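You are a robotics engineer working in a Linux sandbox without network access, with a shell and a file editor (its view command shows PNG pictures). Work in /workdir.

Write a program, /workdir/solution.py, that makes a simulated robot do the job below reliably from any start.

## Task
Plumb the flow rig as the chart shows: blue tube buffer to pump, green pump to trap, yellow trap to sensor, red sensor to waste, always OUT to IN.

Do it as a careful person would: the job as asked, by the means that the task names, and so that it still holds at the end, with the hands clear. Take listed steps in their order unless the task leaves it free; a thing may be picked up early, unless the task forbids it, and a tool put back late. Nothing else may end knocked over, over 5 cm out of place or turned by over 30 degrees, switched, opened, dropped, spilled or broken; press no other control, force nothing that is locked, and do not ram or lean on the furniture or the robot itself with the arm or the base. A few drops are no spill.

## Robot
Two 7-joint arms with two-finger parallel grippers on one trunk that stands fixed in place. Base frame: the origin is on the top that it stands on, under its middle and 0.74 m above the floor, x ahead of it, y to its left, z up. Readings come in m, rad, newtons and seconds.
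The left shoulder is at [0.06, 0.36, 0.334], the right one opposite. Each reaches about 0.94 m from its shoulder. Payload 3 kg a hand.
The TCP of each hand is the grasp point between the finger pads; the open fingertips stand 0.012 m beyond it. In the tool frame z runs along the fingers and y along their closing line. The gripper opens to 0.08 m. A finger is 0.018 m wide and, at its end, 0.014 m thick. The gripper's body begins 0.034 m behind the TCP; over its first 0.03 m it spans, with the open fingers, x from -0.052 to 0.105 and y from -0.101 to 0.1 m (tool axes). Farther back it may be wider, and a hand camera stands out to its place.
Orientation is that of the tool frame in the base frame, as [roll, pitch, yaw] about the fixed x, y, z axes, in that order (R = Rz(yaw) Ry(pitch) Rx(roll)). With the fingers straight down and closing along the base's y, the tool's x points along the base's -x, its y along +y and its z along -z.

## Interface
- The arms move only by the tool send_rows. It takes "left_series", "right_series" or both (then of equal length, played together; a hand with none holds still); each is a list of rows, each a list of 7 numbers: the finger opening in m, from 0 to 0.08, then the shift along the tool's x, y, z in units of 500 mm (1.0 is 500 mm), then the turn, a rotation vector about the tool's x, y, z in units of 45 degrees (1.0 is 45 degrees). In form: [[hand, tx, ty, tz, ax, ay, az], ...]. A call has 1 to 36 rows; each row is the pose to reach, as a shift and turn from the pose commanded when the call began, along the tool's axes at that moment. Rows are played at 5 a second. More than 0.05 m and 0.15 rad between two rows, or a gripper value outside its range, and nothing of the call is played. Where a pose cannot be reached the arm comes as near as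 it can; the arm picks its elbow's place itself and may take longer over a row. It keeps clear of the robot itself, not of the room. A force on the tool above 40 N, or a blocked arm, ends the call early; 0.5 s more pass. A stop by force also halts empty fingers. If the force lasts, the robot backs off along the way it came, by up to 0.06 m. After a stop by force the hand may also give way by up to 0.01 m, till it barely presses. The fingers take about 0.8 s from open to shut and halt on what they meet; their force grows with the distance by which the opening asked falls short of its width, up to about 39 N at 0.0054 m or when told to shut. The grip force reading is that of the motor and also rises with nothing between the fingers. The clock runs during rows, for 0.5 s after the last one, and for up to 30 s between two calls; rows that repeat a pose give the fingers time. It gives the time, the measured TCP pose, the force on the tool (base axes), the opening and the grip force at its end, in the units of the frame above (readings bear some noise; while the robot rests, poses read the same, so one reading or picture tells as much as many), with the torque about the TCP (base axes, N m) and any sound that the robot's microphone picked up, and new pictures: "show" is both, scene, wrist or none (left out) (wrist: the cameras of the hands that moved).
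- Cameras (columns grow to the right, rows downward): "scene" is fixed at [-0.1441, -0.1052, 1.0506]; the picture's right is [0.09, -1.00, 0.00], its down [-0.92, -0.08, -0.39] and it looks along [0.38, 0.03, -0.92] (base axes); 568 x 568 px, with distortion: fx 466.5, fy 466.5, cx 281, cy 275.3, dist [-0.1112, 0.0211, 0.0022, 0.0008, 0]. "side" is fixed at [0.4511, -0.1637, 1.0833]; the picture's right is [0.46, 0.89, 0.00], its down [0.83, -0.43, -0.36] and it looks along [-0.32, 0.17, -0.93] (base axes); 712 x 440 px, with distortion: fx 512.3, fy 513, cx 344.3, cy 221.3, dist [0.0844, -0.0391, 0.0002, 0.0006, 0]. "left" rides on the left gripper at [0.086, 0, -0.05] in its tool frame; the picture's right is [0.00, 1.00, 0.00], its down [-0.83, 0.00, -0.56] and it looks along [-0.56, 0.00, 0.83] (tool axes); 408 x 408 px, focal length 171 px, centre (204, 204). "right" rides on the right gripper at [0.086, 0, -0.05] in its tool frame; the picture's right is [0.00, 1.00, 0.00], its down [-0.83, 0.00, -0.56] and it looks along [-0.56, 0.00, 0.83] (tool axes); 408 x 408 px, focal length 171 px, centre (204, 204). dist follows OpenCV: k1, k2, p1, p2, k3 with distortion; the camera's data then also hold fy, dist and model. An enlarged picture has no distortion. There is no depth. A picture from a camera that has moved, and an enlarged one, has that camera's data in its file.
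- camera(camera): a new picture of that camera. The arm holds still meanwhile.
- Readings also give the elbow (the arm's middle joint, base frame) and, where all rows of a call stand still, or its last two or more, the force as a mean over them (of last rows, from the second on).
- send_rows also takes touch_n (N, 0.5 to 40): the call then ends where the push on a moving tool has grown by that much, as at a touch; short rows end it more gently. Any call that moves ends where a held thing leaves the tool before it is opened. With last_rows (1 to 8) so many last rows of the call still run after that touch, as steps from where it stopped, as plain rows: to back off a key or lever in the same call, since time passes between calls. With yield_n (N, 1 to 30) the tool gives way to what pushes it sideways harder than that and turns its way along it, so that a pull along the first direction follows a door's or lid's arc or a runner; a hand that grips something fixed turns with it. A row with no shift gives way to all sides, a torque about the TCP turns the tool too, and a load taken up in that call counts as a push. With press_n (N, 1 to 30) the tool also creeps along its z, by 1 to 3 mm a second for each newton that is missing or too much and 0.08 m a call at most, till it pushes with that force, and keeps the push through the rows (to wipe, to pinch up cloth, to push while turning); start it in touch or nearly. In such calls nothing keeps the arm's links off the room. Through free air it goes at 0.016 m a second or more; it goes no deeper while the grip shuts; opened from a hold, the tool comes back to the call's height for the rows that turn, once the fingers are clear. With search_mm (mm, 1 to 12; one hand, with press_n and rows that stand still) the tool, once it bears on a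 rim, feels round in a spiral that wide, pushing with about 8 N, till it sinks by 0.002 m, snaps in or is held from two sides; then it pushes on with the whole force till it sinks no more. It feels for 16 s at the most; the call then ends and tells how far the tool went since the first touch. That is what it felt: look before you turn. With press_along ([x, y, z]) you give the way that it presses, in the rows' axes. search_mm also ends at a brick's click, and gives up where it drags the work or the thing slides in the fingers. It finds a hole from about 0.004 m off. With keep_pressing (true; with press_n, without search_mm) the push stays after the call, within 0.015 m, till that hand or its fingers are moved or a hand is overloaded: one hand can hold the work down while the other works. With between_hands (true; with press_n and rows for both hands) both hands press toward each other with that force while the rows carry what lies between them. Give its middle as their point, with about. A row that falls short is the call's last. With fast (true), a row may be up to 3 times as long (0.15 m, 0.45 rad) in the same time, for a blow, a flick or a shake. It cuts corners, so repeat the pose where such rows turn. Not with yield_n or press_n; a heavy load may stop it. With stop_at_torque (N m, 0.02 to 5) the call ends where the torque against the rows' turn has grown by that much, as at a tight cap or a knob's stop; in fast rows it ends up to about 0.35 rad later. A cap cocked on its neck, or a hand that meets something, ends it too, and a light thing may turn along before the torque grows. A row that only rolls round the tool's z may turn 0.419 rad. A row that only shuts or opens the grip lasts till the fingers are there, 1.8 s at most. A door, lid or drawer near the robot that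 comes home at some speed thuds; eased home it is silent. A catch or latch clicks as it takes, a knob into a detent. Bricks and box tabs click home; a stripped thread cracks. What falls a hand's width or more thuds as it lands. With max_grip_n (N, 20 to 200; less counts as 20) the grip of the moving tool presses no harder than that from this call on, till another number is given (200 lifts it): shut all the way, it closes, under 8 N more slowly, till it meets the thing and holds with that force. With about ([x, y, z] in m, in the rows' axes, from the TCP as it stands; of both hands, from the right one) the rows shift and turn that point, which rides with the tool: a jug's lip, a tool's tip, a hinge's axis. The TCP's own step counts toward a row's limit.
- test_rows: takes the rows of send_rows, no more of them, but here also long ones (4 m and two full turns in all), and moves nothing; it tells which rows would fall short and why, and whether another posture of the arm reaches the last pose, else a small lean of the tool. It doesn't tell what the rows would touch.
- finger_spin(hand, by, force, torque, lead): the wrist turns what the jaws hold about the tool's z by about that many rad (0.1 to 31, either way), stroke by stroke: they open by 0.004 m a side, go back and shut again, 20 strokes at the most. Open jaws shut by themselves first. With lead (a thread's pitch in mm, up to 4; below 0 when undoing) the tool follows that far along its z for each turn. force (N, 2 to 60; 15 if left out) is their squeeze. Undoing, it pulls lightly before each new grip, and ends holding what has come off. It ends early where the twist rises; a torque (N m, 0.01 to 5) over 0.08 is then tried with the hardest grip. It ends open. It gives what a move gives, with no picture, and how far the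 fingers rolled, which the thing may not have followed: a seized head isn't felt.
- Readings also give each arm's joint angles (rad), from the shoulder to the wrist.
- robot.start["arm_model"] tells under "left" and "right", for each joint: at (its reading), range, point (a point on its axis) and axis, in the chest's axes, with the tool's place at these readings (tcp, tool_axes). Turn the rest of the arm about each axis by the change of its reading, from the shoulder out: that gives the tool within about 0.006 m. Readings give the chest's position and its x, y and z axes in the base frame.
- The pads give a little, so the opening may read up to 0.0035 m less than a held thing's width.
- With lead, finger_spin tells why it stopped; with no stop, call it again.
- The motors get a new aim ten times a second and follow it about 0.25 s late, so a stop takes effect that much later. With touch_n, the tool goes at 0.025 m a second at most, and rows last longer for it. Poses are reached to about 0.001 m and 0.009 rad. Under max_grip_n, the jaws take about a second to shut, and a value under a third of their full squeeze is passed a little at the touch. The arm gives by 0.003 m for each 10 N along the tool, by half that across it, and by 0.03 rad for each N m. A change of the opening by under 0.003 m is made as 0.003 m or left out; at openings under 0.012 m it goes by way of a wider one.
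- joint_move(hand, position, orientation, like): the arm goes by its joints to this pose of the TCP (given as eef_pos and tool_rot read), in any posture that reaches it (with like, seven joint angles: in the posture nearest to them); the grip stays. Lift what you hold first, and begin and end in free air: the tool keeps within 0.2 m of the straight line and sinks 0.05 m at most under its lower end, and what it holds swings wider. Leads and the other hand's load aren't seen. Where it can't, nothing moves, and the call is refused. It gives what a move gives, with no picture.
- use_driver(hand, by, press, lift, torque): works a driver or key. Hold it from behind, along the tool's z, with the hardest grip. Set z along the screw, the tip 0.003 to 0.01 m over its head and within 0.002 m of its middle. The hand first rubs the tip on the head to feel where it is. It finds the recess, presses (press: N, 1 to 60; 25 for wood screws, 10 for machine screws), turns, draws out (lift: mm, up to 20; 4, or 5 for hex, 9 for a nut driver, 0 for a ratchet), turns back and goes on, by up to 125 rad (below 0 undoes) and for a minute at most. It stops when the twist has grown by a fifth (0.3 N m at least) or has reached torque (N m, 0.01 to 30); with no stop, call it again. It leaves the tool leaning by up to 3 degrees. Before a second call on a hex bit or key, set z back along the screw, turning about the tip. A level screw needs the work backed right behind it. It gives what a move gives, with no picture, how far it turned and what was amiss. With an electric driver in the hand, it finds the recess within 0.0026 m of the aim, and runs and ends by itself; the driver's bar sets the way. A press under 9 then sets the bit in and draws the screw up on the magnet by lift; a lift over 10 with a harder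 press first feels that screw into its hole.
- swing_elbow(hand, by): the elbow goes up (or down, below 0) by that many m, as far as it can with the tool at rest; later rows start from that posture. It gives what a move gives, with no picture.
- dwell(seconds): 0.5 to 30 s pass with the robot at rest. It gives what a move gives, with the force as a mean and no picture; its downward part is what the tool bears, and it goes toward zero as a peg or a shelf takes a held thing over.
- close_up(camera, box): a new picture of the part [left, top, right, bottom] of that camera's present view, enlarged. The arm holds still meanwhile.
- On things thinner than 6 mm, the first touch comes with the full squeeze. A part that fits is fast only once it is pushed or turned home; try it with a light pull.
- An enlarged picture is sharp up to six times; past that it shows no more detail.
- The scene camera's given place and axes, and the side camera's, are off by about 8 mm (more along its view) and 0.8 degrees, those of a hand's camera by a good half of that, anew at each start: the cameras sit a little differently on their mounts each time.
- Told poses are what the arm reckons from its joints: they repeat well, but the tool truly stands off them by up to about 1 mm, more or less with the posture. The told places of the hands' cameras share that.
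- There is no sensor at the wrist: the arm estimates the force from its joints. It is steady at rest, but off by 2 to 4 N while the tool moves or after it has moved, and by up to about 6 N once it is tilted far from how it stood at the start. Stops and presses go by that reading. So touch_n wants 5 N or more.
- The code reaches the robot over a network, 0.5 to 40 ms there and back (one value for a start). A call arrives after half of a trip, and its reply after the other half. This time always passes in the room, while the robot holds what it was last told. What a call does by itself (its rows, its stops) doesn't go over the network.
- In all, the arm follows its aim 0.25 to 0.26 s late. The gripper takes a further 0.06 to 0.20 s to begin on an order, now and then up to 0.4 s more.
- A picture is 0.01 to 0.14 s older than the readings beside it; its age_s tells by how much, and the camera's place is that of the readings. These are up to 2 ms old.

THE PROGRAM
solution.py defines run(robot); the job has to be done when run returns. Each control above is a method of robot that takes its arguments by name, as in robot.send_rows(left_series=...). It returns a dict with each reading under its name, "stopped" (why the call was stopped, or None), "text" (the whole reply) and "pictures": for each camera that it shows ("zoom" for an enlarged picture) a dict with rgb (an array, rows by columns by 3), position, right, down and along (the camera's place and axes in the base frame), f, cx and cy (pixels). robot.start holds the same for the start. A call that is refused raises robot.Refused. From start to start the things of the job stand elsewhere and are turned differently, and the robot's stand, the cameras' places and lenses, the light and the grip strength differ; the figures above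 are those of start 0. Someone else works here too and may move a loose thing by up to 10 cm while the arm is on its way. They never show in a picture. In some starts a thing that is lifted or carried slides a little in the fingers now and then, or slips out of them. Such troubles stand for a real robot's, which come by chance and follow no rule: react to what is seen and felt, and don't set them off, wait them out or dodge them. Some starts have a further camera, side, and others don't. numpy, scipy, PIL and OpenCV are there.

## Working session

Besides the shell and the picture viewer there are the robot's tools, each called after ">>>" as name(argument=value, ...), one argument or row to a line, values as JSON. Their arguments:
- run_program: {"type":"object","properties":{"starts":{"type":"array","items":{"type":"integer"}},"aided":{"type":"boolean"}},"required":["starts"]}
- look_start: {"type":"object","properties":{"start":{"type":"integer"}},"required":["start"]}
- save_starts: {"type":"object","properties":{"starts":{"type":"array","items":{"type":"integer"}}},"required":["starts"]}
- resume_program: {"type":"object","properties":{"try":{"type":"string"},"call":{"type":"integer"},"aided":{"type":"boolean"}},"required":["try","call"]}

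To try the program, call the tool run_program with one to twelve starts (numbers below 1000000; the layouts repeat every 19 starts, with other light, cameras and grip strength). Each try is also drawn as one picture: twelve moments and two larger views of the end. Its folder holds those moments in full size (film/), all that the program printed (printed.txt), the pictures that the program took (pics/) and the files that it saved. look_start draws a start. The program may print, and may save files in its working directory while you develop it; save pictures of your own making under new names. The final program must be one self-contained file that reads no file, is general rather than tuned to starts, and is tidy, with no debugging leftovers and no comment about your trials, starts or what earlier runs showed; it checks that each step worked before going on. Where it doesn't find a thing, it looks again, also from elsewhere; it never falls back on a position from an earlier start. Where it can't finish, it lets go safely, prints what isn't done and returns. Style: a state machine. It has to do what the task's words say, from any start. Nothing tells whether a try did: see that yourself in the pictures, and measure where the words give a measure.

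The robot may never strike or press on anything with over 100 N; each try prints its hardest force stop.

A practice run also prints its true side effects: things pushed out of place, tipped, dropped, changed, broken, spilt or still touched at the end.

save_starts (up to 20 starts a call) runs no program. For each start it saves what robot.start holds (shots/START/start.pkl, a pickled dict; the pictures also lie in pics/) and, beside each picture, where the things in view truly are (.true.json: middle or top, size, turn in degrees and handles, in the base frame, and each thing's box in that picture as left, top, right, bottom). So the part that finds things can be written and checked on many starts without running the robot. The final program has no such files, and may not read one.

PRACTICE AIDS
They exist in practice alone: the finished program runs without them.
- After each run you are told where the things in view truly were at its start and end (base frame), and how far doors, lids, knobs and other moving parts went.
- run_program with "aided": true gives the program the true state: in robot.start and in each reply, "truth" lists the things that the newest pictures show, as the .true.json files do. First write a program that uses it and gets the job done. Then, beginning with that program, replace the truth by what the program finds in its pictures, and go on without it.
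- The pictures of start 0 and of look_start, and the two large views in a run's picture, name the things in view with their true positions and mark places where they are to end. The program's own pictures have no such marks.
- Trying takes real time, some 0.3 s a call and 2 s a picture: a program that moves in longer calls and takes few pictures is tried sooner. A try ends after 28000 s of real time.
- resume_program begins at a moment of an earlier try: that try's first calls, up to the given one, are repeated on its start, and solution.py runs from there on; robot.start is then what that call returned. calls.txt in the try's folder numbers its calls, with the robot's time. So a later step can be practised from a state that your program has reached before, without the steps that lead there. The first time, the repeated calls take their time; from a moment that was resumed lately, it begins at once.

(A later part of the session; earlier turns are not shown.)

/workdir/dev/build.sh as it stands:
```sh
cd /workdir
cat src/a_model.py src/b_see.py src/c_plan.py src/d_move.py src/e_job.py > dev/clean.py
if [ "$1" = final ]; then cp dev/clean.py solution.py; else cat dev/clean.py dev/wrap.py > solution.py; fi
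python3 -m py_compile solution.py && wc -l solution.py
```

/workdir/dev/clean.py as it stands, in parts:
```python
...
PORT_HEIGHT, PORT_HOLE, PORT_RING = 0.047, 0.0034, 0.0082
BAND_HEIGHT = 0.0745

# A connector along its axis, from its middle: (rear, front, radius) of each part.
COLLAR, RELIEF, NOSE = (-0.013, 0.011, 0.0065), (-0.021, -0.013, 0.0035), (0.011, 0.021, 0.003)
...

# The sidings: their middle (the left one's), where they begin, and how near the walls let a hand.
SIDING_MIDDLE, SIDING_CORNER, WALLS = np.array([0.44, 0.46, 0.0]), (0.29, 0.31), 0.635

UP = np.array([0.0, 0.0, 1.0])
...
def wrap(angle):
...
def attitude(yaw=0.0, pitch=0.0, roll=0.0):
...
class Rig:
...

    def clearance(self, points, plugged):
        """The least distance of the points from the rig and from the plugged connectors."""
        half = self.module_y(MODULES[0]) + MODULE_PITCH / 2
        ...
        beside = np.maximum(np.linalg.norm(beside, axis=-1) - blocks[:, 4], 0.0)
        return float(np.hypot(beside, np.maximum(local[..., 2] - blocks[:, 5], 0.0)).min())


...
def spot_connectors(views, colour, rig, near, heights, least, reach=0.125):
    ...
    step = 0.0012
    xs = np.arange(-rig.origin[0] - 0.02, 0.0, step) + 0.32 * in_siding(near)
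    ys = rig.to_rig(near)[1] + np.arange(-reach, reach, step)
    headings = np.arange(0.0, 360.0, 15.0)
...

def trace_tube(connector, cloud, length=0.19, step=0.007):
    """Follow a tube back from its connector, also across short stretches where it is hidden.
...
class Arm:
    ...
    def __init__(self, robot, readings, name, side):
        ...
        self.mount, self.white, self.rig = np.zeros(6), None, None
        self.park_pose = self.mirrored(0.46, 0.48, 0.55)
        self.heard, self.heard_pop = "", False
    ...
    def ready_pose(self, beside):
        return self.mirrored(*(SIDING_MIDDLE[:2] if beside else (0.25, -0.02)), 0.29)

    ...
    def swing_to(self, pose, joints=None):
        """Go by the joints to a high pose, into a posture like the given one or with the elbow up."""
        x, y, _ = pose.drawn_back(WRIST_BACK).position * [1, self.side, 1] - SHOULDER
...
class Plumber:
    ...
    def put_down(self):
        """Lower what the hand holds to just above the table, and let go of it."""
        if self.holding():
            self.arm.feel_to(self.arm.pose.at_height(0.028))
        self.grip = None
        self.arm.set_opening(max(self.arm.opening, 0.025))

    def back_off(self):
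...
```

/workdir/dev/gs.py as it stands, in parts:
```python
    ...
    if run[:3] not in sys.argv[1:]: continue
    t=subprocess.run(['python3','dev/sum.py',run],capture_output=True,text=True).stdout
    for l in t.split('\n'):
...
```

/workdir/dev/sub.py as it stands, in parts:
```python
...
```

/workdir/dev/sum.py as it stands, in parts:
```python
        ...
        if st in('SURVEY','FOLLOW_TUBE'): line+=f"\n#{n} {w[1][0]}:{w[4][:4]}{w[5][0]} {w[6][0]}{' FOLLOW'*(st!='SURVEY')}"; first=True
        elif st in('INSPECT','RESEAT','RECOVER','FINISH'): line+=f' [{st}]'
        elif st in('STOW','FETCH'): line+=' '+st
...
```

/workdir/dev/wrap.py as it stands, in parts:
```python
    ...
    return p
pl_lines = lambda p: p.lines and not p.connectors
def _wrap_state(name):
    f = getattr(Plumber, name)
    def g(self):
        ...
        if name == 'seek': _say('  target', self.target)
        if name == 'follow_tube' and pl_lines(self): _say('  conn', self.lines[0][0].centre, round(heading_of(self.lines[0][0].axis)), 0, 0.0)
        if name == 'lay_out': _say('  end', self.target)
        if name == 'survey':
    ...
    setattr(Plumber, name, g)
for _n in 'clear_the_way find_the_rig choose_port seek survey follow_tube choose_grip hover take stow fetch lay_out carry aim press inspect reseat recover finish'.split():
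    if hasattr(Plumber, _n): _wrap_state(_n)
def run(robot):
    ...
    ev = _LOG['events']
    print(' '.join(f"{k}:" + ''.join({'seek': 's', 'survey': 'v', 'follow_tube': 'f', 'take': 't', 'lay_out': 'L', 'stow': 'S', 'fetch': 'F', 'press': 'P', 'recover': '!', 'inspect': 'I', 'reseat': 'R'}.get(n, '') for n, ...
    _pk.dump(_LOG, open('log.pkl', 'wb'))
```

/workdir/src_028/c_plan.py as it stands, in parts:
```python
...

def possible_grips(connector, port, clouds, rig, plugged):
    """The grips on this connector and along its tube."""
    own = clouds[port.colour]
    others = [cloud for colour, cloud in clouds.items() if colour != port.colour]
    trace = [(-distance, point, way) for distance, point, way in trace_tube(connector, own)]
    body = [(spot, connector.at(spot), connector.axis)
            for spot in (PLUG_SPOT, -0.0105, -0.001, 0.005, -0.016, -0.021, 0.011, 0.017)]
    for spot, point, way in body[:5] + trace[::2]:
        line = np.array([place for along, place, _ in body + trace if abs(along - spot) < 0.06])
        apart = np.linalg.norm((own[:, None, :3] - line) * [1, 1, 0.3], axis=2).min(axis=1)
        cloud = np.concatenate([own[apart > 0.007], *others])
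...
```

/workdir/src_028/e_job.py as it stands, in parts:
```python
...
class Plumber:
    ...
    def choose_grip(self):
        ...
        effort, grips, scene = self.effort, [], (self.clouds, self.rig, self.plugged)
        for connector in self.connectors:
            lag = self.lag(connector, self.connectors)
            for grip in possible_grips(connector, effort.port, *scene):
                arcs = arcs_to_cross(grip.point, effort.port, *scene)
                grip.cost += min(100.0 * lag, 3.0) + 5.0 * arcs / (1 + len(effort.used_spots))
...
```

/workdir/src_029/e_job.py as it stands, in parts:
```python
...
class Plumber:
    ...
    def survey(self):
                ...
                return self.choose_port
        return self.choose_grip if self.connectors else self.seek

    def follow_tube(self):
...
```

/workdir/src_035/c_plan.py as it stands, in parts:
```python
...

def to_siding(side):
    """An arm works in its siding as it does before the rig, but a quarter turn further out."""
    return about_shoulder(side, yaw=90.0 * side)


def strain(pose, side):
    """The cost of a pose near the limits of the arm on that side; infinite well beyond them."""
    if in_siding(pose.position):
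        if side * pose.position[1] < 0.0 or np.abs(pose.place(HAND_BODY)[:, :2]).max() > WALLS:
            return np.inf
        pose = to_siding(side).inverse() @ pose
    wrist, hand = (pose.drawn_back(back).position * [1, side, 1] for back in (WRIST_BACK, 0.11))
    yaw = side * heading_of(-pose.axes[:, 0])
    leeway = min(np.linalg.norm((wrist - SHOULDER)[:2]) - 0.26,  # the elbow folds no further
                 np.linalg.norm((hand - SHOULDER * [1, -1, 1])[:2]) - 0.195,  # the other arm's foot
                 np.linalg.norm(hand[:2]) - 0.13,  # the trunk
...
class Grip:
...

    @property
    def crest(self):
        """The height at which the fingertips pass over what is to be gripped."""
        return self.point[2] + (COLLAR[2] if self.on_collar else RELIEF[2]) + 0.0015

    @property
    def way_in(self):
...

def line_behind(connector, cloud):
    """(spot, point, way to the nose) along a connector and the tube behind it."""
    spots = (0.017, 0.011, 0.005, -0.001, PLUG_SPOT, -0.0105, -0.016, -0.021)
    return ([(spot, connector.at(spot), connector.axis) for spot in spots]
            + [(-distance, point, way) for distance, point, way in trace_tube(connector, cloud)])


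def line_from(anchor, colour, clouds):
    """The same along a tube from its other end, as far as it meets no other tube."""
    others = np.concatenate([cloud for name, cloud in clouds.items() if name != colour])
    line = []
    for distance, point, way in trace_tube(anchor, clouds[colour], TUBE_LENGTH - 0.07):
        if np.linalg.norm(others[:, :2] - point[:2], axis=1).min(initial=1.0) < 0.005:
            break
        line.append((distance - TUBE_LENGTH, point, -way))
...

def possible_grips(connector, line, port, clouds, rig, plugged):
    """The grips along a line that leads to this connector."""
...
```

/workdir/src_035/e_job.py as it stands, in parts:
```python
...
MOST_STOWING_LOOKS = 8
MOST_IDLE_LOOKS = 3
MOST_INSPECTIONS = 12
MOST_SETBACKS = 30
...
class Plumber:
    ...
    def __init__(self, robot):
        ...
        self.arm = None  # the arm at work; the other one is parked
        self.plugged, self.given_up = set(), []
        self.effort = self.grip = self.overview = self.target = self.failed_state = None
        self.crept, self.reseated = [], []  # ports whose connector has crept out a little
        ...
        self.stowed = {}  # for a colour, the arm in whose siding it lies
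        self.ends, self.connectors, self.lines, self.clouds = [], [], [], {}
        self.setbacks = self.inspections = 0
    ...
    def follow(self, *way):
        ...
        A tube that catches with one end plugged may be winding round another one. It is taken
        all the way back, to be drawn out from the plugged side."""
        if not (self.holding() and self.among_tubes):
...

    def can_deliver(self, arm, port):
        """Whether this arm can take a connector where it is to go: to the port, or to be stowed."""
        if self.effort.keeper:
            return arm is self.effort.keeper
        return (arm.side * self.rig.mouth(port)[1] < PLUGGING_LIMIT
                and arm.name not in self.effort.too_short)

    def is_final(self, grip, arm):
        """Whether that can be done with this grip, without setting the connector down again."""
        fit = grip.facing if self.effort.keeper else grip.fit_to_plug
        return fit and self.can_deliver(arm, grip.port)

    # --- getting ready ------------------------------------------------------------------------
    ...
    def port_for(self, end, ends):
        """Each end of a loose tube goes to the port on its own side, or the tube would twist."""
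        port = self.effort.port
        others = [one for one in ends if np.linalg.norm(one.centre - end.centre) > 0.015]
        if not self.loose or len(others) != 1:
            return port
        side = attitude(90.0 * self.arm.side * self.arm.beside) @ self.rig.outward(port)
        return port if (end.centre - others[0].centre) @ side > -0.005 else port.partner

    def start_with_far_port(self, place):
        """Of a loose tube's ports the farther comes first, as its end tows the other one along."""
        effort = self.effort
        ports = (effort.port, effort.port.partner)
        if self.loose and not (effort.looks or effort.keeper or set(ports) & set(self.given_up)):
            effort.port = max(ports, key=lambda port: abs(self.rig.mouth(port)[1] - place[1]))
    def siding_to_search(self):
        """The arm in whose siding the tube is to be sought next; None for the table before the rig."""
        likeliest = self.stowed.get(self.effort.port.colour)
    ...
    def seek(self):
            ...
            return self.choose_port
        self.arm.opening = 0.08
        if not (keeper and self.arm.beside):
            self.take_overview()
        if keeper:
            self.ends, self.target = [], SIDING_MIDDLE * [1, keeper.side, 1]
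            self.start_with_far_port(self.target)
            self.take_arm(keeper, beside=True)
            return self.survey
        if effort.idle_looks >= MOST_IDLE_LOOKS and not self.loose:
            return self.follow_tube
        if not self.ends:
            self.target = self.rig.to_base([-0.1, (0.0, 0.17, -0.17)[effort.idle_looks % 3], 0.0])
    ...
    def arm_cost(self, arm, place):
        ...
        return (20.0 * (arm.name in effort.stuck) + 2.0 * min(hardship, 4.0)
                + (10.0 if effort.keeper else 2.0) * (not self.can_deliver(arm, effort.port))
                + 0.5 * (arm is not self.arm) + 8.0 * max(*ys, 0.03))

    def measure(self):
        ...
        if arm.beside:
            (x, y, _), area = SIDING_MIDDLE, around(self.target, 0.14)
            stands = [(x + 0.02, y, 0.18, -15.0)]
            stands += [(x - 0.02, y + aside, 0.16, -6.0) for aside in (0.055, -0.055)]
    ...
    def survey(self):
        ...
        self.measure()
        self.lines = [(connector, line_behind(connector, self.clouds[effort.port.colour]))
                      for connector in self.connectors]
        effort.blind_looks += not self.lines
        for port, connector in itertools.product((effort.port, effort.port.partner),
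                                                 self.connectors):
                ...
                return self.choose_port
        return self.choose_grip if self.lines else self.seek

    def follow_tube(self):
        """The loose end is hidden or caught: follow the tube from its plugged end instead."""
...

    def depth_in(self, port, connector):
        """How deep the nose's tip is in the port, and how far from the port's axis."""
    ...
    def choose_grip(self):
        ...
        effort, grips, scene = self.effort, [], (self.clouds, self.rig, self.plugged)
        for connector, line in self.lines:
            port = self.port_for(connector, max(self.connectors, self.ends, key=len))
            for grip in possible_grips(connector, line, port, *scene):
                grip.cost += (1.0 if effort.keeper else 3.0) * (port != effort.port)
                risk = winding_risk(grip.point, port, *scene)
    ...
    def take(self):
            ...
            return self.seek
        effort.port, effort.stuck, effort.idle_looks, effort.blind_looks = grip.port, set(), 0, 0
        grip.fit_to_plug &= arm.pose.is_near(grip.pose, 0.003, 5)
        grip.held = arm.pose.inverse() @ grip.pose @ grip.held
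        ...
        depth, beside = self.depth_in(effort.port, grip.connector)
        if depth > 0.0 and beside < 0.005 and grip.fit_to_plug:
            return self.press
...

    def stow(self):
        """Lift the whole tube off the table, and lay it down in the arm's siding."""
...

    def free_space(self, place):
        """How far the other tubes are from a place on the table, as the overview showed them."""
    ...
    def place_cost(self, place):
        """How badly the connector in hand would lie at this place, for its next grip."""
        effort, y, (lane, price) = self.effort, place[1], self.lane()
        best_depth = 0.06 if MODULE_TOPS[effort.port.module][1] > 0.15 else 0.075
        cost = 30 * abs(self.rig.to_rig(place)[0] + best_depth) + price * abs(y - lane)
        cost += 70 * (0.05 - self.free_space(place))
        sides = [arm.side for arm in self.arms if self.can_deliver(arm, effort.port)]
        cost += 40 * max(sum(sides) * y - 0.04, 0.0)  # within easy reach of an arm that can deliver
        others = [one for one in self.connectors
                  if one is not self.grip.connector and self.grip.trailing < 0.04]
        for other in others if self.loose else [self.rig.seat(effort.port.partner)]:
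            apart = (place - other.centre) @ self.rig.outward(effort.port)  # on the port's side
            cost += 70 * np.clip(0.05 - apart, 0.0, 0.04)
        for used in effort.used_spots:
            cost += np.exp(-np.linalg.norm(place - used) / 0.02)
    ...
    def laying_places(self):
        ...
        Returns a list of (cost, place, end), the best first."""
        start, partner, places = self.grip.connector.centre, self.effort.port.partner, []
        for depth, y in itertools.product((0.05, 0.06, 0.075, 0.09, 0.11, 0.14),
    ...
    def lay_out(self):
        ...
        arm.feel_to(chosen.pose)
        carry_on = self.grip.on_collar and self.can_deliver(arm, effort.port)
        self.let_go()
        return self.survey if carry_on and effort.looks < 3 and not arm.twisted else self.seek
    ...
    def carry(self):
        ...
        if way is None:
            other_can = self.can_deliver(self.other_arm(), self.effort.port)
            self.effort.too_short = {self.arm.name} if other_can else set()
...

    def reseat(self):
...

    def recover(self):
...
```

```bash
cd /workdir; cat > /tmp/e1.py <<'EOF'
exec(open('dev/sub.py').read())
# --- model: walls relative to the rig
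sub('a', '''# The sidings: their middle (the left one's), where they begin, and how near the walls let a hand.
SIDING_MIDDLE, SIDING_CORNER, WALLS = np.array([0.44, 0.46, 0.0]), (0.29, 0.31), 0.635
''', '''# The sidings: the middle of the left one, and the corner at which it begins.
SIDING_MIDDLE, SIDING_CORNER = (0.44, 0.46), (0.29, 0.31)
''')
sub('a', '''BAND_HEIGHT = 0.0745
''', '''BAND_HEIGHT = 0.0745
WALLS = np.array([0.355, 0.63])  # behind the rig and to its left
''')
sub('a', '''    def clearance(self, points, plugged):
        """The least distance of the points from the rig and from the plugged connectors."""''',
'''    def siding(self, side):
        """The middle of the siding on that side."""
        return np.array([SIDING_MIDDLE[0], self.origin[1] + side * SIDING_MIDDLE[1], 0.0])

    def clearance(self, points, plugged):
        """The least distance of the points from the rig, the plugged connectors and the walls."""''')
sub('a', '''        return float(np.hypot(beside, np.maximum(local[..., 2] - blocks[:, 5], 0.0)).min())''',
'''        apart = np.hypot(beside, np.maximum(local[..., 2] - blocks[:, 5], 0.0))
        return float(min(apart.min(), (WALLS - local[..., :2]).min()))''')
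# --- seeing
sub('b', '''    xs = np.arange(-rig.origin[0] - 0.02, 0.0, step) + 0.32 * in_siding(near)
''', '''    xs = np.arange(-0.3, 0.0, step) + (rig.to_rig(near)[0] + 0.16) * in_siding(near)
''')
sub('b', '''def trace_tube(connector, cloud, length=0.19, step=0.007):''', '''def trace_tube(connector, cloud, length=0.19, step=0.007):''')
# --- planning
sub('c', '''    if in_siding(pose.position):
        if side * pose.position[1] < 0.0 or np.abs(pose.place(HAND_BODY)[:, :2]).max() > WALLS:
            return np.inf
        pose = to_siding(side).inverse() @ pose
''', '''    tilt = pitch_of(-pose.axes[:, 0])
    if in_siding(pose.position):  # the arm stands as before the rig, but a quarter turn further out
        if side * pose.position[1] < 0.0 or tilt > 15.0:  # tilting swings the elbow to the wall
            return np.inf
        pose = about_shoulder(side, yaw=-90.0 * side) @ pose
''')
sub('c', '''    leeway = min(np.linalg.norm((wrist - SHOULDER)[:2]) - 0.26,  # the elbow folds no further
''', '''    folded = 0.26 + 0.0005 * max(tilt, 0.0)
    leeway = min(np.linalg.norm((wrist - SHOULDER)[:2]) - folded,  # the elbow folds no further
''')
sub('c', '''def to_siding(side):
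    """An arm works in its siding as it does before the rig, but a quarter turn further out."""
    return about_shoulder(side, yaw=90.0 * side)


''', '')
s=open('src/c_plan.py').read(); i=s.index('def line_from('); j=s.index('def possible_grips(')
open('src/c_plan.py','w').write(s[:i]+s[j:])
sub('c', '''def line_behind(connector, cloud):
    """(spot, point, way to the nose) along a connector and the tube behind it."""
    spots = (0.017, 0.011, 0.005, -0.001, PLUG_SPOT, -0.0105, -0.016, -0.021)
    return ([(spot, connector.at(spot), connector.axis) for spot in spots]
            + [(-distance, point, way) for distance, point, way in trace_tube(connector, cloud)])


def possible_grips(connector, line, port, clouds, rig, plugged):
    """The grips along a line that leads to this connector."""
    own = clouds[port.colour]
    others = [cloud for colour, cloud in clouds.items() if colour != port.colour]
    for spot, point, way in line:
        if -0.25 < spot < COLLAR[1]:
''', '''def possible_grips(connector, port, clouds, rig, plugged):
    """The grips on a connector and along the tube behind it."""
    own = clouds[port.colour]
    others = [cloud for colour, cloud in clouds.items() if colour != port.colour]
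    spots = (0.017, 0.011, 0.005, -0.001, PLUG_SPOT, -0.0105, -0.016, -0.021)
    line = [(spot, connector.at(spot), connector.axis) for spot in spots]
    line += [(-distance, point, way) for distance, point, way in trace_tube(connector, own)]
    for spot, point, way in line:
        if spot < COLLAR[1]:
''')
sub('c', '''    @property
    def trailing(self):''', '''    @property
    def fit_to_hoist(self):
        return self.facing and self.spot > COLLAR[0]

    @property
    def trailing(self):''')
# --- moving
sub('d', 'self.mirrored(0.46, 0.48, 0.55)', 'self.mirrored(0.54, 0.42, 0.55)')
sub('d', 'SIDING_MIDDLE[:2] if beside', 'SIDING_MIDDLE if beside')
sub('d', '"""Go by the joints to a high pose, into a posture like the given one or with the elbow up."""', '"""Go by the joints to a high pose, in a posture like the given one or with the elbow up."""')
# --- job
sub('e', '''MOST_IDLE_LOOKS = 3
''', '''MOST_SECOND_LOOKS = 7  # for a tube's second end, before the tube is begun afresh
MOST_IDLE_LOOKS = 3
MOST_FRESH_STARTS = 3  # for one tube
''')
sub('e', '''        self.plugged, self.given_up = set(), []
''', '''        self.plugged, self.given_up, self.begun_afresh = set(), [], []
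''')
sub('e', '''self.ends, self.connectors, self.lines, self.clouds = [], [], [], {}''', '''self.ends, self.connectors, self.clouds = [], [], {}''')
sub('e', '''        all the way back, to be drawn out from the plugged side."""''', '''        all the way back, to be drawn out by its plugged end."""''')
sub('e', '''        fit = grip.facing if self.effort.keeper else grip.fit_to_plug
        return fit and self.can_deliver(arm, grip.port)
''', '''        fit = grip.fit_to_plug and grip.port == self.effort.port
        return (grip.fit_to_hoist if self.effort.keeper else fit) and self.can_deliver(arm)
''')
sub('e', '''    def can_deliver(self, arm, port):
        """Whether this arm can take a connector where it is to go: to the port, or to be stowed."""
        if self.effort.keeper:
            return arm is self.effort.keeper
        return (arm.side * self.rig.mouth(port)[1] < PLUGGING_LIMIT
''', '''    def can_deliver(self, arm):
        """Whether this arm can take the connector where it is to go: to its port, or a siding."""
        if self.effort.keeper:
            return arm is self.effort.keeper
        return (arm.side * self.rig.mouth(self.effort.port)[1] < PLUGGING_LIMIT
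''')
sub('e', '''        """Each end of a loose tube goes to the port on its own side, or the tube would twist."""
        port = self.effort.port
        others = [one for one in ends if np.linalg.norm(one.centre - end.centre) > 0.015]
        if not self.loose or len(others) != 1:
            return port
        side = attitude(90.0 * self.arm.side * self.arm.beside) @ self.rig.outward(port)
        return port if (end.centre - others[0].centre) @ side > -0.005 else port.partner
''', '''        """Each end of a loose tube goes to the port on its own side, or the tube would twist.

        The sides are told near the tube's bend, as its legs may lie crossed."""
        port = self.effort.port
        others = [one for one in ends if np.linalg.norm(one.centre - end.centre) > 0.015]
        if not self.loose or len(others) != 1:
            return port
        ahead, apart = self.rig.inward, end.centre - others[0].centre
        if end.axis @ others[0].axis > 0.0:
            ahead, apart = end.axis + others[0].axis, end.at(-0.11) - others[0].at(-0.11)
        same_side = np.cross(ahead, apart)[2] * self.rig.outward(port)[1] > 0.0
        return port if same_side else port.partner
''')
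sub('e', '''"""The arm in whose siding the tube is to be sought next; None for the table before the rig."""''', '''"""The arm in whose siding the tube is to be sought next; None for before the rig."""''')
sub('e', '''        self.arm.opening = 0.08
        if not (keeper and self.arm.beside):
            self.take_overview()
        if keeper:
            self.ends, self.target = [], SIDING_MIDDLE * [1, keeper.side, 1]
            self.start_with_far_port(self.target)
            self.take_arm(keeper, beside=True)
            return self.survey
        if effort.idle_looks >= MOST_IDLE_LOOKS and not self.loose:
            return self.follow_tube
''', '''        hopeless = effort.idle_looks >= MOST_IDLE_LOOKS or effort.looks >= MOST_SECOND_LOOKS
        fresh_starts = self.begun_afresh.count(effort.port.colour)
        if hopeless and not self.loose and fresh_starts < MOST_FRESH_STARTS:
            return self.unplug
        self.arm.opening = 0.08
        if not (keeper and self.arm.beside):
            self.take_overview()
        if keeper:
            x, y = ((0.0, 0.0), (0.02, 0.05), (-0.07, -0.03))[effort.idle_looks % 3]
            self.ends, self.target = [], self.rig.siding(keeper.side) + [x, y * keeper.side, 0.0]
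            self.start_with_far_port(self.target)
            self.take_arm(keeper, beside=True)
            return self.survey
''')
sub('e', '''(not self.can_deliver(arm, effort.port))
                + 0.5''', '''(not self.can_deliver(arm))
                + 0.5''')
sub('e', '''            (x, y, _), area = SIDING_MIDDLE, around(self.target, 0.14)
''', '''            (x, y, _), area = self.rig.siding(arm.side) * [1, arm.side, 1], around(self.target, 0.14)
''')
sub('e', '''        self.lines = [(connector, line_behind(connector, self.clouds[effort.port.colour]))
                      for connector in self.connectors]
        effort.blind_looks += not self.lines
''', '''        effort.blind_looks += not self.connectors
''')
sub('e', '''        return self.choose_grip if self.lines else self.seek
''', '''        return self.choose_grip if self.connectors else self.seek
''')
s=open('src/e_job.py').read(); i=s.index('    def follow_tube('); j=s.index('    def depth_in(')
open('src/e_job.py','w').write(s[:i]+s[j:])
sub('e', '''        for connector, line in self.lines:
            port = self.port_for(connector, max(self.connectors, self.ends, key=len))
            for grip in possible_grips(connector, line, port, *scene):
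''', '''        for connector in self.connectors:
            port = self.port_for(connector, max(self.connectors, self.ends, key=len))
            for grip in possible_grips(connector, port, *scene):
''')
sub('e', '''        effort.port, effort.stuck, effort.idle_looks, effort.blind_looks = grip.port, set(), 0, 0
''', '''        effort.stuck, effort.idle_looks, effort.blind_looks = set(), 0, 0
''')
sub('e', '''        if depth > 0.0 and beside < 0.005 and grip.fit_to_plug:''', '''        if depth > 0.0 and beside < 0.005 and self.is_final(grip, arm):''')
s=open('src/e_job.py').read(); i=s.index('    def stow('); j=s.index('    def free_space(')
open('src/e_job.py','w').write(s[:i]+'''    def lift_clear(self):
        """Draw the whole tube up from among the others."""
        y = min(self.arm.side * self.arm.pose.position[1], 0.1)
        self.travel(self.arm.mirrored(0.27, y, 0.36, -5.0))

    def let_down(self, way=()):
        """Bring a hanging tube along the way to before the rig, and let it down, still held."""
        above, *down = LANDING_WAYS[self.arm.name]
        self.hoist([*(place for place in way if place[1] > above[1]), above])
        self.arm.move(*(self.arm.mirrored(*place) for place in down), step=0.02)
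        self.check_hold()
        self.connectors, self.grip.connector.centre = [], self.arm.pose.position * [1, 1, 0]

    def stow(self):
        """Lift the whole tube off the table, and lay it down in the arm's siding."""
        side = self.arm.side
        self.lift_clear()
        self.hoist(HOIST_WAY)
        self.travel(Pose(self.rig.siding(side) + [-0.03, 0.04 * side, 0.05], tool_axes(90 * side)))
        self.check_hold()
        self.put_down()
        return self.choose_port

    def fetch(self):
        """Lift the whole tube out of the siding, and bring it before the rig."""
        self.travel(self.arm.mirrored(*HOIST_WAY[-1]))
        self.let_down(HOIST_WAY[-2::-1])
        return self.carry if self.is_final(self.grip, self.arm) else self.lay_out

'''+s[j:])
sub('e', '''        port = self.effort.port
        in_a_loop =''', '''        port = self.grip.port
        in_a_loop =''')
sub('e', '''        effort, y, (lane, price) = self.effort, place[1], self.lane()
        best_depth = 0.06 if MODULE_TOPS[effort.port.module][1] > 0.15 else 0.075
''', '''        port, y, (lane, price) = self.grip.port, place[1], self.lane()
        best_depth = 0.06 if MODULE_TOPS[port.module][1] > 0.15 else 0.075
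''')
sub('e', '''if self.can_deliver(arm, effort.port)]
        cost += 40''', '''if self.can_deliver(arm)]
        cost += 40''')
sub('e', '''        for other in others if self.loose else [self.rig.seat(effort.port.partner)]:
            apart = (place - other.centre) @ self.rig.outward(effort.port)  # on the port's side
            cost += 70 * np.clip(0.05 - apart, 0.0, 0.04)
        for used in effort.used_spots:''', '''        for other in others if self.loose else [self.rig.seat(port.partner)]:
            apart = (place - other.centre) @ self.rig.outward(port)  # on the port's side
            cost += 70 * np.clip(0.05 - apart, 0.0, 0.04)
        for used in self.effort.used_spots:''')
sub('e', '''self.grip.connector.centre, self.effort.port.partner, []''', '''self.grip.connector.centre, self.grip.port.partner, []''')
sub('e', '''        carry_on = self.grip.on_collar and self.can_deliver(arm, effort.port)
''', '''        carry_on = self.grip.on_collar and self.can_deliver(arm)
''')
sub('e', '''self.can_deliver(self.other_arm(), self.effort.port)''', '''self.can_deliver(self.other_arm())''')
s=open('src/e_job.py').read(); i=s.index('    def reseat('); j=s.index('    def recover(')
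open('src/e_job.py','w').write(s[:i]+'''    def take_seated(self, port):
        """Take hold of the connector in this port, which becomes the port in hand."""
        self.effort, seat = Effort(port), self.rig.seat(port)
        self.take_arm(self.arm if self.arm.side * seat.centre[1] < 0.05 else self.other_arm())
        self.grip = make_grip(port, seat, PLUG_SPOT, seat.at(PLUG_SPOT), seat.axis, self.rig.yaw,
                              24.0, 0.009)
        arm = self.arm
        arm.opening = self.grip.opening + 0.003
        for yaw, roll in arm.side * APPROACHES:
            home = self.plug_pose(NOSE[0] - NOSE[1], yaw, roll)
            free = self.rig.clearance(home.place(HAND_BODY), self.plugged) > 0.002
            way = free and self.route(home.drawn_back(0.03), home)
            if way:
                arm.move(*way)
                if arm.feel_to(home) < 0.003:
                    arm.set_opening(0.0)
                break
        return self.holding() and arm.width < self.grip.widths[1]

    def reseat(self):
        """Press a connector that has crept out a little home again."""
        self.reseated.append(self.crept.pop())
        self.verified = False
        if self.take_seated(self.reseated[-1]):
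            self.arm.push([self.arm.pose] * 5, self.rig.inward, force=22)
        self.let_go(0.02)
        return self.choose_port

    def unplug(self):
        """A tube's second end can't be had: pull out the first one, and lay the tube out afresh."""
        port = self.effort.port.partner
        self.begun_afresh.append(port.colour)
        if not self.take_seated(port):
            self.let_go(0.02)
            return self.choose_port
        self.plugged.discard(port)
        self.arm.move(self.arm.pose.shifted(-0.025 * self.rig.inward), step=0.005)
        self.arm.heard_pop = False
        self.check_hold()
        self.lift_clear()
        self.let_down()
        return self.lay_out

'''+s[j:])
s=open('dev/wrap.py').read()
s=s.replace("pl_lines = lambda p: p.lines and not p.connectors\n","").replace("        if name == 'follow_tube' and pl_lines(self): _say('  conn', self.lines[0][0].centre, round(heading_of(self.lines[0][0].axis)), 0, 0.0)\n","").replace("survey follow_tube","survey unplug").replace("'follow_tube': 'f'","'unplug': 'U'")
open('dev/wrap.py','w').write(s)
s=open('dev/sum.py').read().replace("('INSPECT','RESEAT',","('INSPECT','UNPLUG','RESEAT',"); open('dev/sum.py','w').write(s)
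EOF
python3 /tmp/e1.py && sh dev/build.sh && awk 'length>100' dev/clean.py; python3 -m pyflakes dev/clean.py 2>/dev/null | head
```

```text
1947 solution.py
            (x, y, _), area = self.rig.siding(arm.side) * [1, arm.side, 1], around(self.target, 0.14)
```

```bash
cd /workdir; cat > /tmp/e2.py <<'EOF'
exec(open('dev/sub.py').read())
sub('e', '''            (x, y, _), area = self.rig.siding(arm.side) * [1, arm.side, 1], around(self.target, 0.14)
''', '''            x, y, _ = self.rig.siding(arm.side) * [1, arm.side, 1]
            area = around(self.target, 0.14)
''')
sub('e', '''        if self.holding():
            self.arm.feel_to(self.arm.pose.at_height(0.028))
        self.grip = None
        self.arm.set_opening(max(self.arm.opening, 0.025))
''', '''        arm = self.arm
        if self.holding() and arm.pose.position[2] > 0.3 and not arm.beside:
            arm.move(*(arm.mirrored(*place) for place in LANDING_WAYS[arm.name]), step=0.02)
        if self.holding():
            arm.feel_to(arm.pose.at_height(0.028))
        self.grip = None
        arm.set_opening(max(arm.opening, 0.025))
''')
EOF
python3 /tmp/e2.py && sh dev/build.sh && awk 'length>100' dev/clean.py
```

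```text
1951 solution.py
```

>>> run_program(
  starts=[2,5,14,9,10,11],
  aided=true,
)

```text
start 2: the program ran to its end; ended at 715 s after 486 calls; force stops 0; side effects: none; picture: runs/037_start2/film.png
truly, at the start (base frame, m): yellow tube middle [0.024, 0.2, 0.003]; yellow connector middle [0.131, 0.192, 0.007], turned -108.0 degrees; yellow connector middle [0.115, 0.145, 0.007], turned -108.0 degrees; red tube middle [0.125, 0.006, 0.005]; red connector middle [0.214, 0.067, 0.007], turned -71.0 degrees; red connector middle [0.231, 0.014, 0.007], turned -70.0 degrees; blue tube middle [0.137, 0.01, 0.004]; blue connector middle [0.238, -0.027, 0.006], turned -124.0 degrees; blue connector middle [0.209, -0.068, 0.006], turned -123.0 degrees; green tube middle [0.059, -0.181, 0.003]; green connector middle [0.162, -0.155, 0.007], turned -90.0 degrees; green connector middle [0.163, -0.205, 0.007], turned -90.0 degrees; plumbing chart middle [0.522, -0.006, 0.133], turned -88.0 degrees
truly, at the end (base frame, m): yellow tube middle [0.176, 0.003, 0.025]; yellow connector middle [0.269, 0.086, 0.048], turned -89.0 degrees; yellow connector middle [0.269, -0.086, 0.047], turned -91.0 degrees; red tube middle [0.171, -0.183, 0.022]; red connector middle [0.269, -0.138, 0.047], turned -90.0 degrees; red connector middle [0.269, -0.224, 0.047], turned -90.0 degrees; blue tube middle [0.18, 0.125, 0.024]; blue connector middle [0.269, 0.224, 0.047], turned -90.0 degrees; blue connector middle [0.269, 0.026, 0.047], turned -90.0 degrees; green tube middle [0.175, 0.056, 0.025]; green connector middle [0.269, 0.138, 0.047], turned -90.0 degrees; green connector middle [0.269, -0.026, 0.047], turned -89.0 degrees
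All four tubes are plugged in.
0:svtLsvtP 1:svtP 2:svtP 3:svtLsvtP 4:svtSsvtFP 5:svtP 6:svtLsvtPI 7:svtSsvtFP

start 5: the program ran to its end; ended at 1568 s after 1030 calls; force stops 1, the hardest at 48 N; side effects: none; picture: runs/037_start5/film.png
truly, at the start (base frame, m): yellow tube middle [0.088, 0.118, 0.004]; yellow connector middle [0.179, 0.173, 0.007], turned -73.0 degrees; yellow connector middle [0.195, 0.126, 0.007], turned -73.0 degrees; red tube middle [0.162, 0.117, 0.003]; red connector middle [0.242, 0.188, 0.007], turned -62.0 degrees; red connector middle [0.265, 0.143, 0.007], turned -62.0 degrees; blue tube middle [0.111, -0.078, 0.003]; blue connector middle [0.216, -0.059, 0.007], turned -94.0 degrees; blue connector middle [0.213, -0.109, 0.007], turned -94.0 degrees; green tube middle [0.058, -0.185, 0.003]; green connector middle [0.145, -0.123, 0.007], turned -68.0 degrees; green connector middle [0.164, -0.169, 0.007], turned -68.0 degrees; plumbing chart middle [0.532, -0.052, 0.133], turned -91.0 degrees
truly, at the end (base frame, m): yellow tube middle [0.176, 0.002, 0.024]; yellow connector middle [0.269, 0.086, 0.047], turned -90.0 degrees; yellow connector middle [0.269, -0.086, 0.047], turned -90.0 degrees; red tube middle [0.174, -0.193, 0.036]; red connector middle [0.269, -0.138, 0.047], turned -91.0 degrees; red connector middle [0.269, -0.224, 0.047], turned -134.0 degrees; blue tube middle [0.18, 0.125, 0.024]; blue connector middle [0.269, 0.224, 0.047], turned -90.0 degrees; blue connector middle [0.269, 0.026, 0.047], turned -90.0 degrees; green tube middle [0.175, 0.056, 0.025]; green connector middle [0.269, 0.138, 0.047], turned -90.0 degrees; green connector middle [0.268, -0.026, 0.047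], turned -90.0 degrees
lay_out: the tube is caught
All four tubes are plugged in.
0:svtP 1:svtP 2:svtP 3:svtLsvtP 4:svtSsvtFP 5:svtPRI 6:svtL!ssvsvsvssvtLsvtPI 7:svsvtLsvtSsvtFLvtPULvtLvtsvtLsvtsvtLsvtLsvtLsvtPULvtLvtLsvtLsvtLsvtP

start 14: the program ran to its end; ended at 892 s after 595 calls; force stops 0; side effects: none; picture: runs/037_start14/film.png
truly, at the start (base frame, m): yellow tube middle [0.08, 0.19, 0.004]; yellow connector middle [0.175, 0.243, 0.007], turned -72.0 degrees; yellow connector middle [0.182, 0.199, 0.007], turned -70.0 degrees; red tube middle [0.123, 0.137, 0.004]; red connector middle [0.223, 0.161, 0.007], turned -95.0 degrees; red connector middle [0.23, 0.109, 0.007], turned -91.0 degrees; blue tube middle [0.067, -0.118, 0.003]; blue connector middle [0.151, -0.053, 0.007], turned -66.0 degrees; blue connector middle [0.171, -0.099, 0.007], turned -66.0 degrees; green tube middle [0.137, -0.152, 0.003]; green connector middle [0.239, -0.11, 0.007], turned -95.0 degrees; green connector middle [0.235, -0.16, 0.007], turned -95.0 degrees; plumbing chart middle [0.507, -0.003, 0.133], turned -91.0 degrees
truly, at the end (base frame, m): yellow tube middle [0.176, 0.003, 0.024]; yellow connector middle [0.269, 0.086, 0.047], turned -90.0 degrees; yellow connector middle [0.269, -0.086, 0.047], turned -90.0 degrees; red tube middle [0.17, -0.183, 0.026]; red connector middle [0.269, -0.224, 0.047], turned 90.0 degrees; red connector middle [0.269, -0.138, 0.047], turned 90.0 degrees; blue tube middle [0.18, 0.125, 0.025]; blue connector middle [0.269, 0.224, 0.047], turned -90.0 degrees; blue connector middle [0.269, 0.026, 0.047], turned -90.0 degrees; green tube middle [0.176, 0.046, 0.026]; green connector middle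 [0.269, 0.138, 0.047], turned -90.0 degrees; green connector middle [0.269, -0.026, 0.047], turned -90.0 degrees
All four tubes are plugged in.
0:svtLvtP 1:svtPR 2:svtPRI 3:svtPLsvtP 4:svtSsvtFPR 5:svtsvtP 6:svtLsvtPLvtPI 7:svtSsvtFP

start 9: the program ran to its end; ended at 719 s after 478 calls; force stops 0; side effects: none; picture: runs/037_start9/film.png
truly, at the start (base frame, m): yellow tube middle [0.021, 0.147, 0.005]; yellow connector middle [0.126, 0.165, 0.007], turned -95.0 degrees; yellow connector middle [0.124, 0.117, 0.007], turned -92.0 degrees; red tube middle [0.106, 0.124, 0.003]; red connector middle [0.203, 0.08, 0.007], turned -128.0 degrees; red connector middle [0.172, 0.04, 0.007], turned -128.0 degrees; blue tube middle [0.121, -0.099, 0.003]; blue connector middle [0.195, -0.022, 0.007], turned -57.0 degrees; blue connector middle [0.222, -0.064, 0.007], turned -57.0 degrees; green tube middle [0.078, -0.202, 0.003]; green connector middle [0.185, -0.195, 0.007], turned -100.0 degrees; green connector middle [0.176, -0.244, 0.007], turned -100.0 degrees; plumbing chart middle [0.522, -0.015, 0.133], turned -89.0 degrees
truly, at the end (base frame, m): yellow tube middle [0.176, 0.003, 0.025]; yellow connector middle [0.269, 0.086, 0.047], turned -90.0 degrees; yellow connector middle [0.269, -0.086, 0.047], turned -90.0 degrees; red tube middle [0.174, -0.19, 0.019]; red connector middle [0.269, -0.138, 0.047], turned -89.0 degrees; red connector middle [0.269, -0.224, 0.047], turned -90.0 degrees; blue tube middle [0.18, 0.126, 0.024]; blue connector middle [0.269, 0.224, 0.047], turned -90.0 degrees; blue connector middle [0.269, 0.026, 0.047], turned -90.0 degrees; green tube middle [0.175, 0.056, 0.025]; green connector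 middle [0.269, 0.138, 0.047], turned -90.0 degrees; green connector middle [0.269, -0.026, 0.047], turned -90.0 degrees
stow: it found no way there; nothing moved
All four tubes are plugged in.
0:svtP 1:svtP 2:svtP 3:svtLsvtP 4:svtSsvtFP 5:svtPRI 6:svtPI 7:svtS!svtSsvtFP

start 10: the program ran to its end; ended at 722 s after 487 calls; force stops 0; side effects: none; picture: runs/037_start10/film.png
truly, at the start (base frame, m): yellow tube middle [0.155, 0.105, 0.003]; yellow connector middle [0.225, 0.185, 0.007], turned -56.0 degrees; yellow connector middle [0.255, 0.145, 0.007], turned -55.0 degrees; red tube middle [0.072, 0.091, 0.005]; red connector middle [0.177, 0.071, 0.007], turned -110.0 degrees; red connector middle [0.165, 0.057, 0.007], turned -97.0 degrees; blue tube middle [0.123, -0.019, 0.003]; blue connector middle [0.221, -0.057, 0.007], turned -122.0 degrees; blue connector middle [0.195, -0.099, 0.007], turned -127.0 degrees; green tube middle [0.141, -0.197, 0.003]; green connector middle [0.248, -0.203, 0.007], turned -106.0 degrees; green connector middle [0.234, -0.251, 0.007], turned -106.0 degrees; plumbing chart middle [0.514, 0.004, 0.133], turned -90.0 degrees
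truly, at the end (base frame, m): yellow tube middle [0.176, 0.003, 0.026]; yellow connector middle [0.269, 0.086, 0.047], turned -90.0 degrees; yellow connector middle [0.269, -0.086, 0.047], turned -90.0 degrees; red tube middle [0.17, -0.184, 0.023]; red connector middle [0.269, -0.138, 0.047], turned -90.0 degrees; red connector middle [0.269, -0.224, 0.047], turned -90.0 degrees; blue tube middle [0.18, 0.125, 0.025]; blue connector middle [0.268, 0.224, 0.048], turned -89.0 degrees; blue connector middle [0.269, 0.026, 0.047], turned -90.0 degrees; green tube middle [0.175, 0.056, 0.025]; green connector middle [0.269, 0.138, 0.047], turned -90.0 degrees; green connector middle [0.269, -0.026, 0.047], turned -90.0 degrees
All four tubes are plugged in.
0:svtP 1:svtP 2:svtP 3:svtLsvtP 4:svtSsvtFP 5:svtP 6:svtPI 7:svtLsvtSsvtFLvtP

start 11: the program ran to its end; ended at 821 s after 617 calls; force stops 1, the hardest at 40 N; side effects: none; picture: runs/037_start11/film.png
truly, at the start (base frame, m): yellow tube middle [0.096, 0.152, 0.005]; yellow connector middle [0.165, 0.233, 0.007], turned -54.0 degrees; yellow connector middle [0.194, 0.194, 0.007], turned -53.0 degrees; red tube middle [0.105, 0.141, 0.005]; red connector middle [0.204, 0.102, 0.007], turned -126.0 degrees; red connector middle [0.174, 0.059, 0.007], turned -125.0 degrees; blue tube middle [0.058, -0.087, 0.004]; blue connector middle [0.14, -0.018, 0.007], turned -63.0 degrees; blue connector middle [0.162, -0.063, 0.007], turned -63.0 degrees; green tube middle [0.14, -0.117, 0.003]; green connector middle [0.246, -0.13, 0.007], turned -110.0 degrees; green connector middle [0.229, -0.177, 0.007], turned -110.0 degrees; plumbing chart middle [0.508, -0.004, 0.133],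 turned -91.0 degrees
truly, at the end (base frame, m): yellow tube middle [0.178, 0.001, 0.025]; yellow connector middle [0.269, 0.086, 0.047], turned -90.0 degrees; yellow connector middle [0.269, -0.086, 0.047], turned -90.0 degrees; red tube middle [0.171, -0.182, 0.023]; red connector middle [0.269, -0.224, 0.047], turned 90.0 degrees; red connector middle [0.269, -0.138, 0.047], turned 90.0 degrees; blue tube middle [0.18, 0.125, 0.025]; blue connector middle [0.269, 0.224, 0.047], turned -89.0 degrees; blue connector middle [0.269, 0.026, 0.047], turned -90.0 degrees; green tube middle [0.175, 0.058, 0.025]; green connector middle [0.269, 0.138, 0.047], turned -90.0 degrees; green connector middle [0.269, -0.026, 0.047], turned -91.0 degrees
All four tubes are plugged in.
0:svtLvtP 1:svtP 2:svtP 3:svtLsvtP 4:svtSsvtFP 5:svtP 6:svtLsvtPI 7:svsvsvssvsvsvsvsvsvsvtFLsvtLsvtP
```

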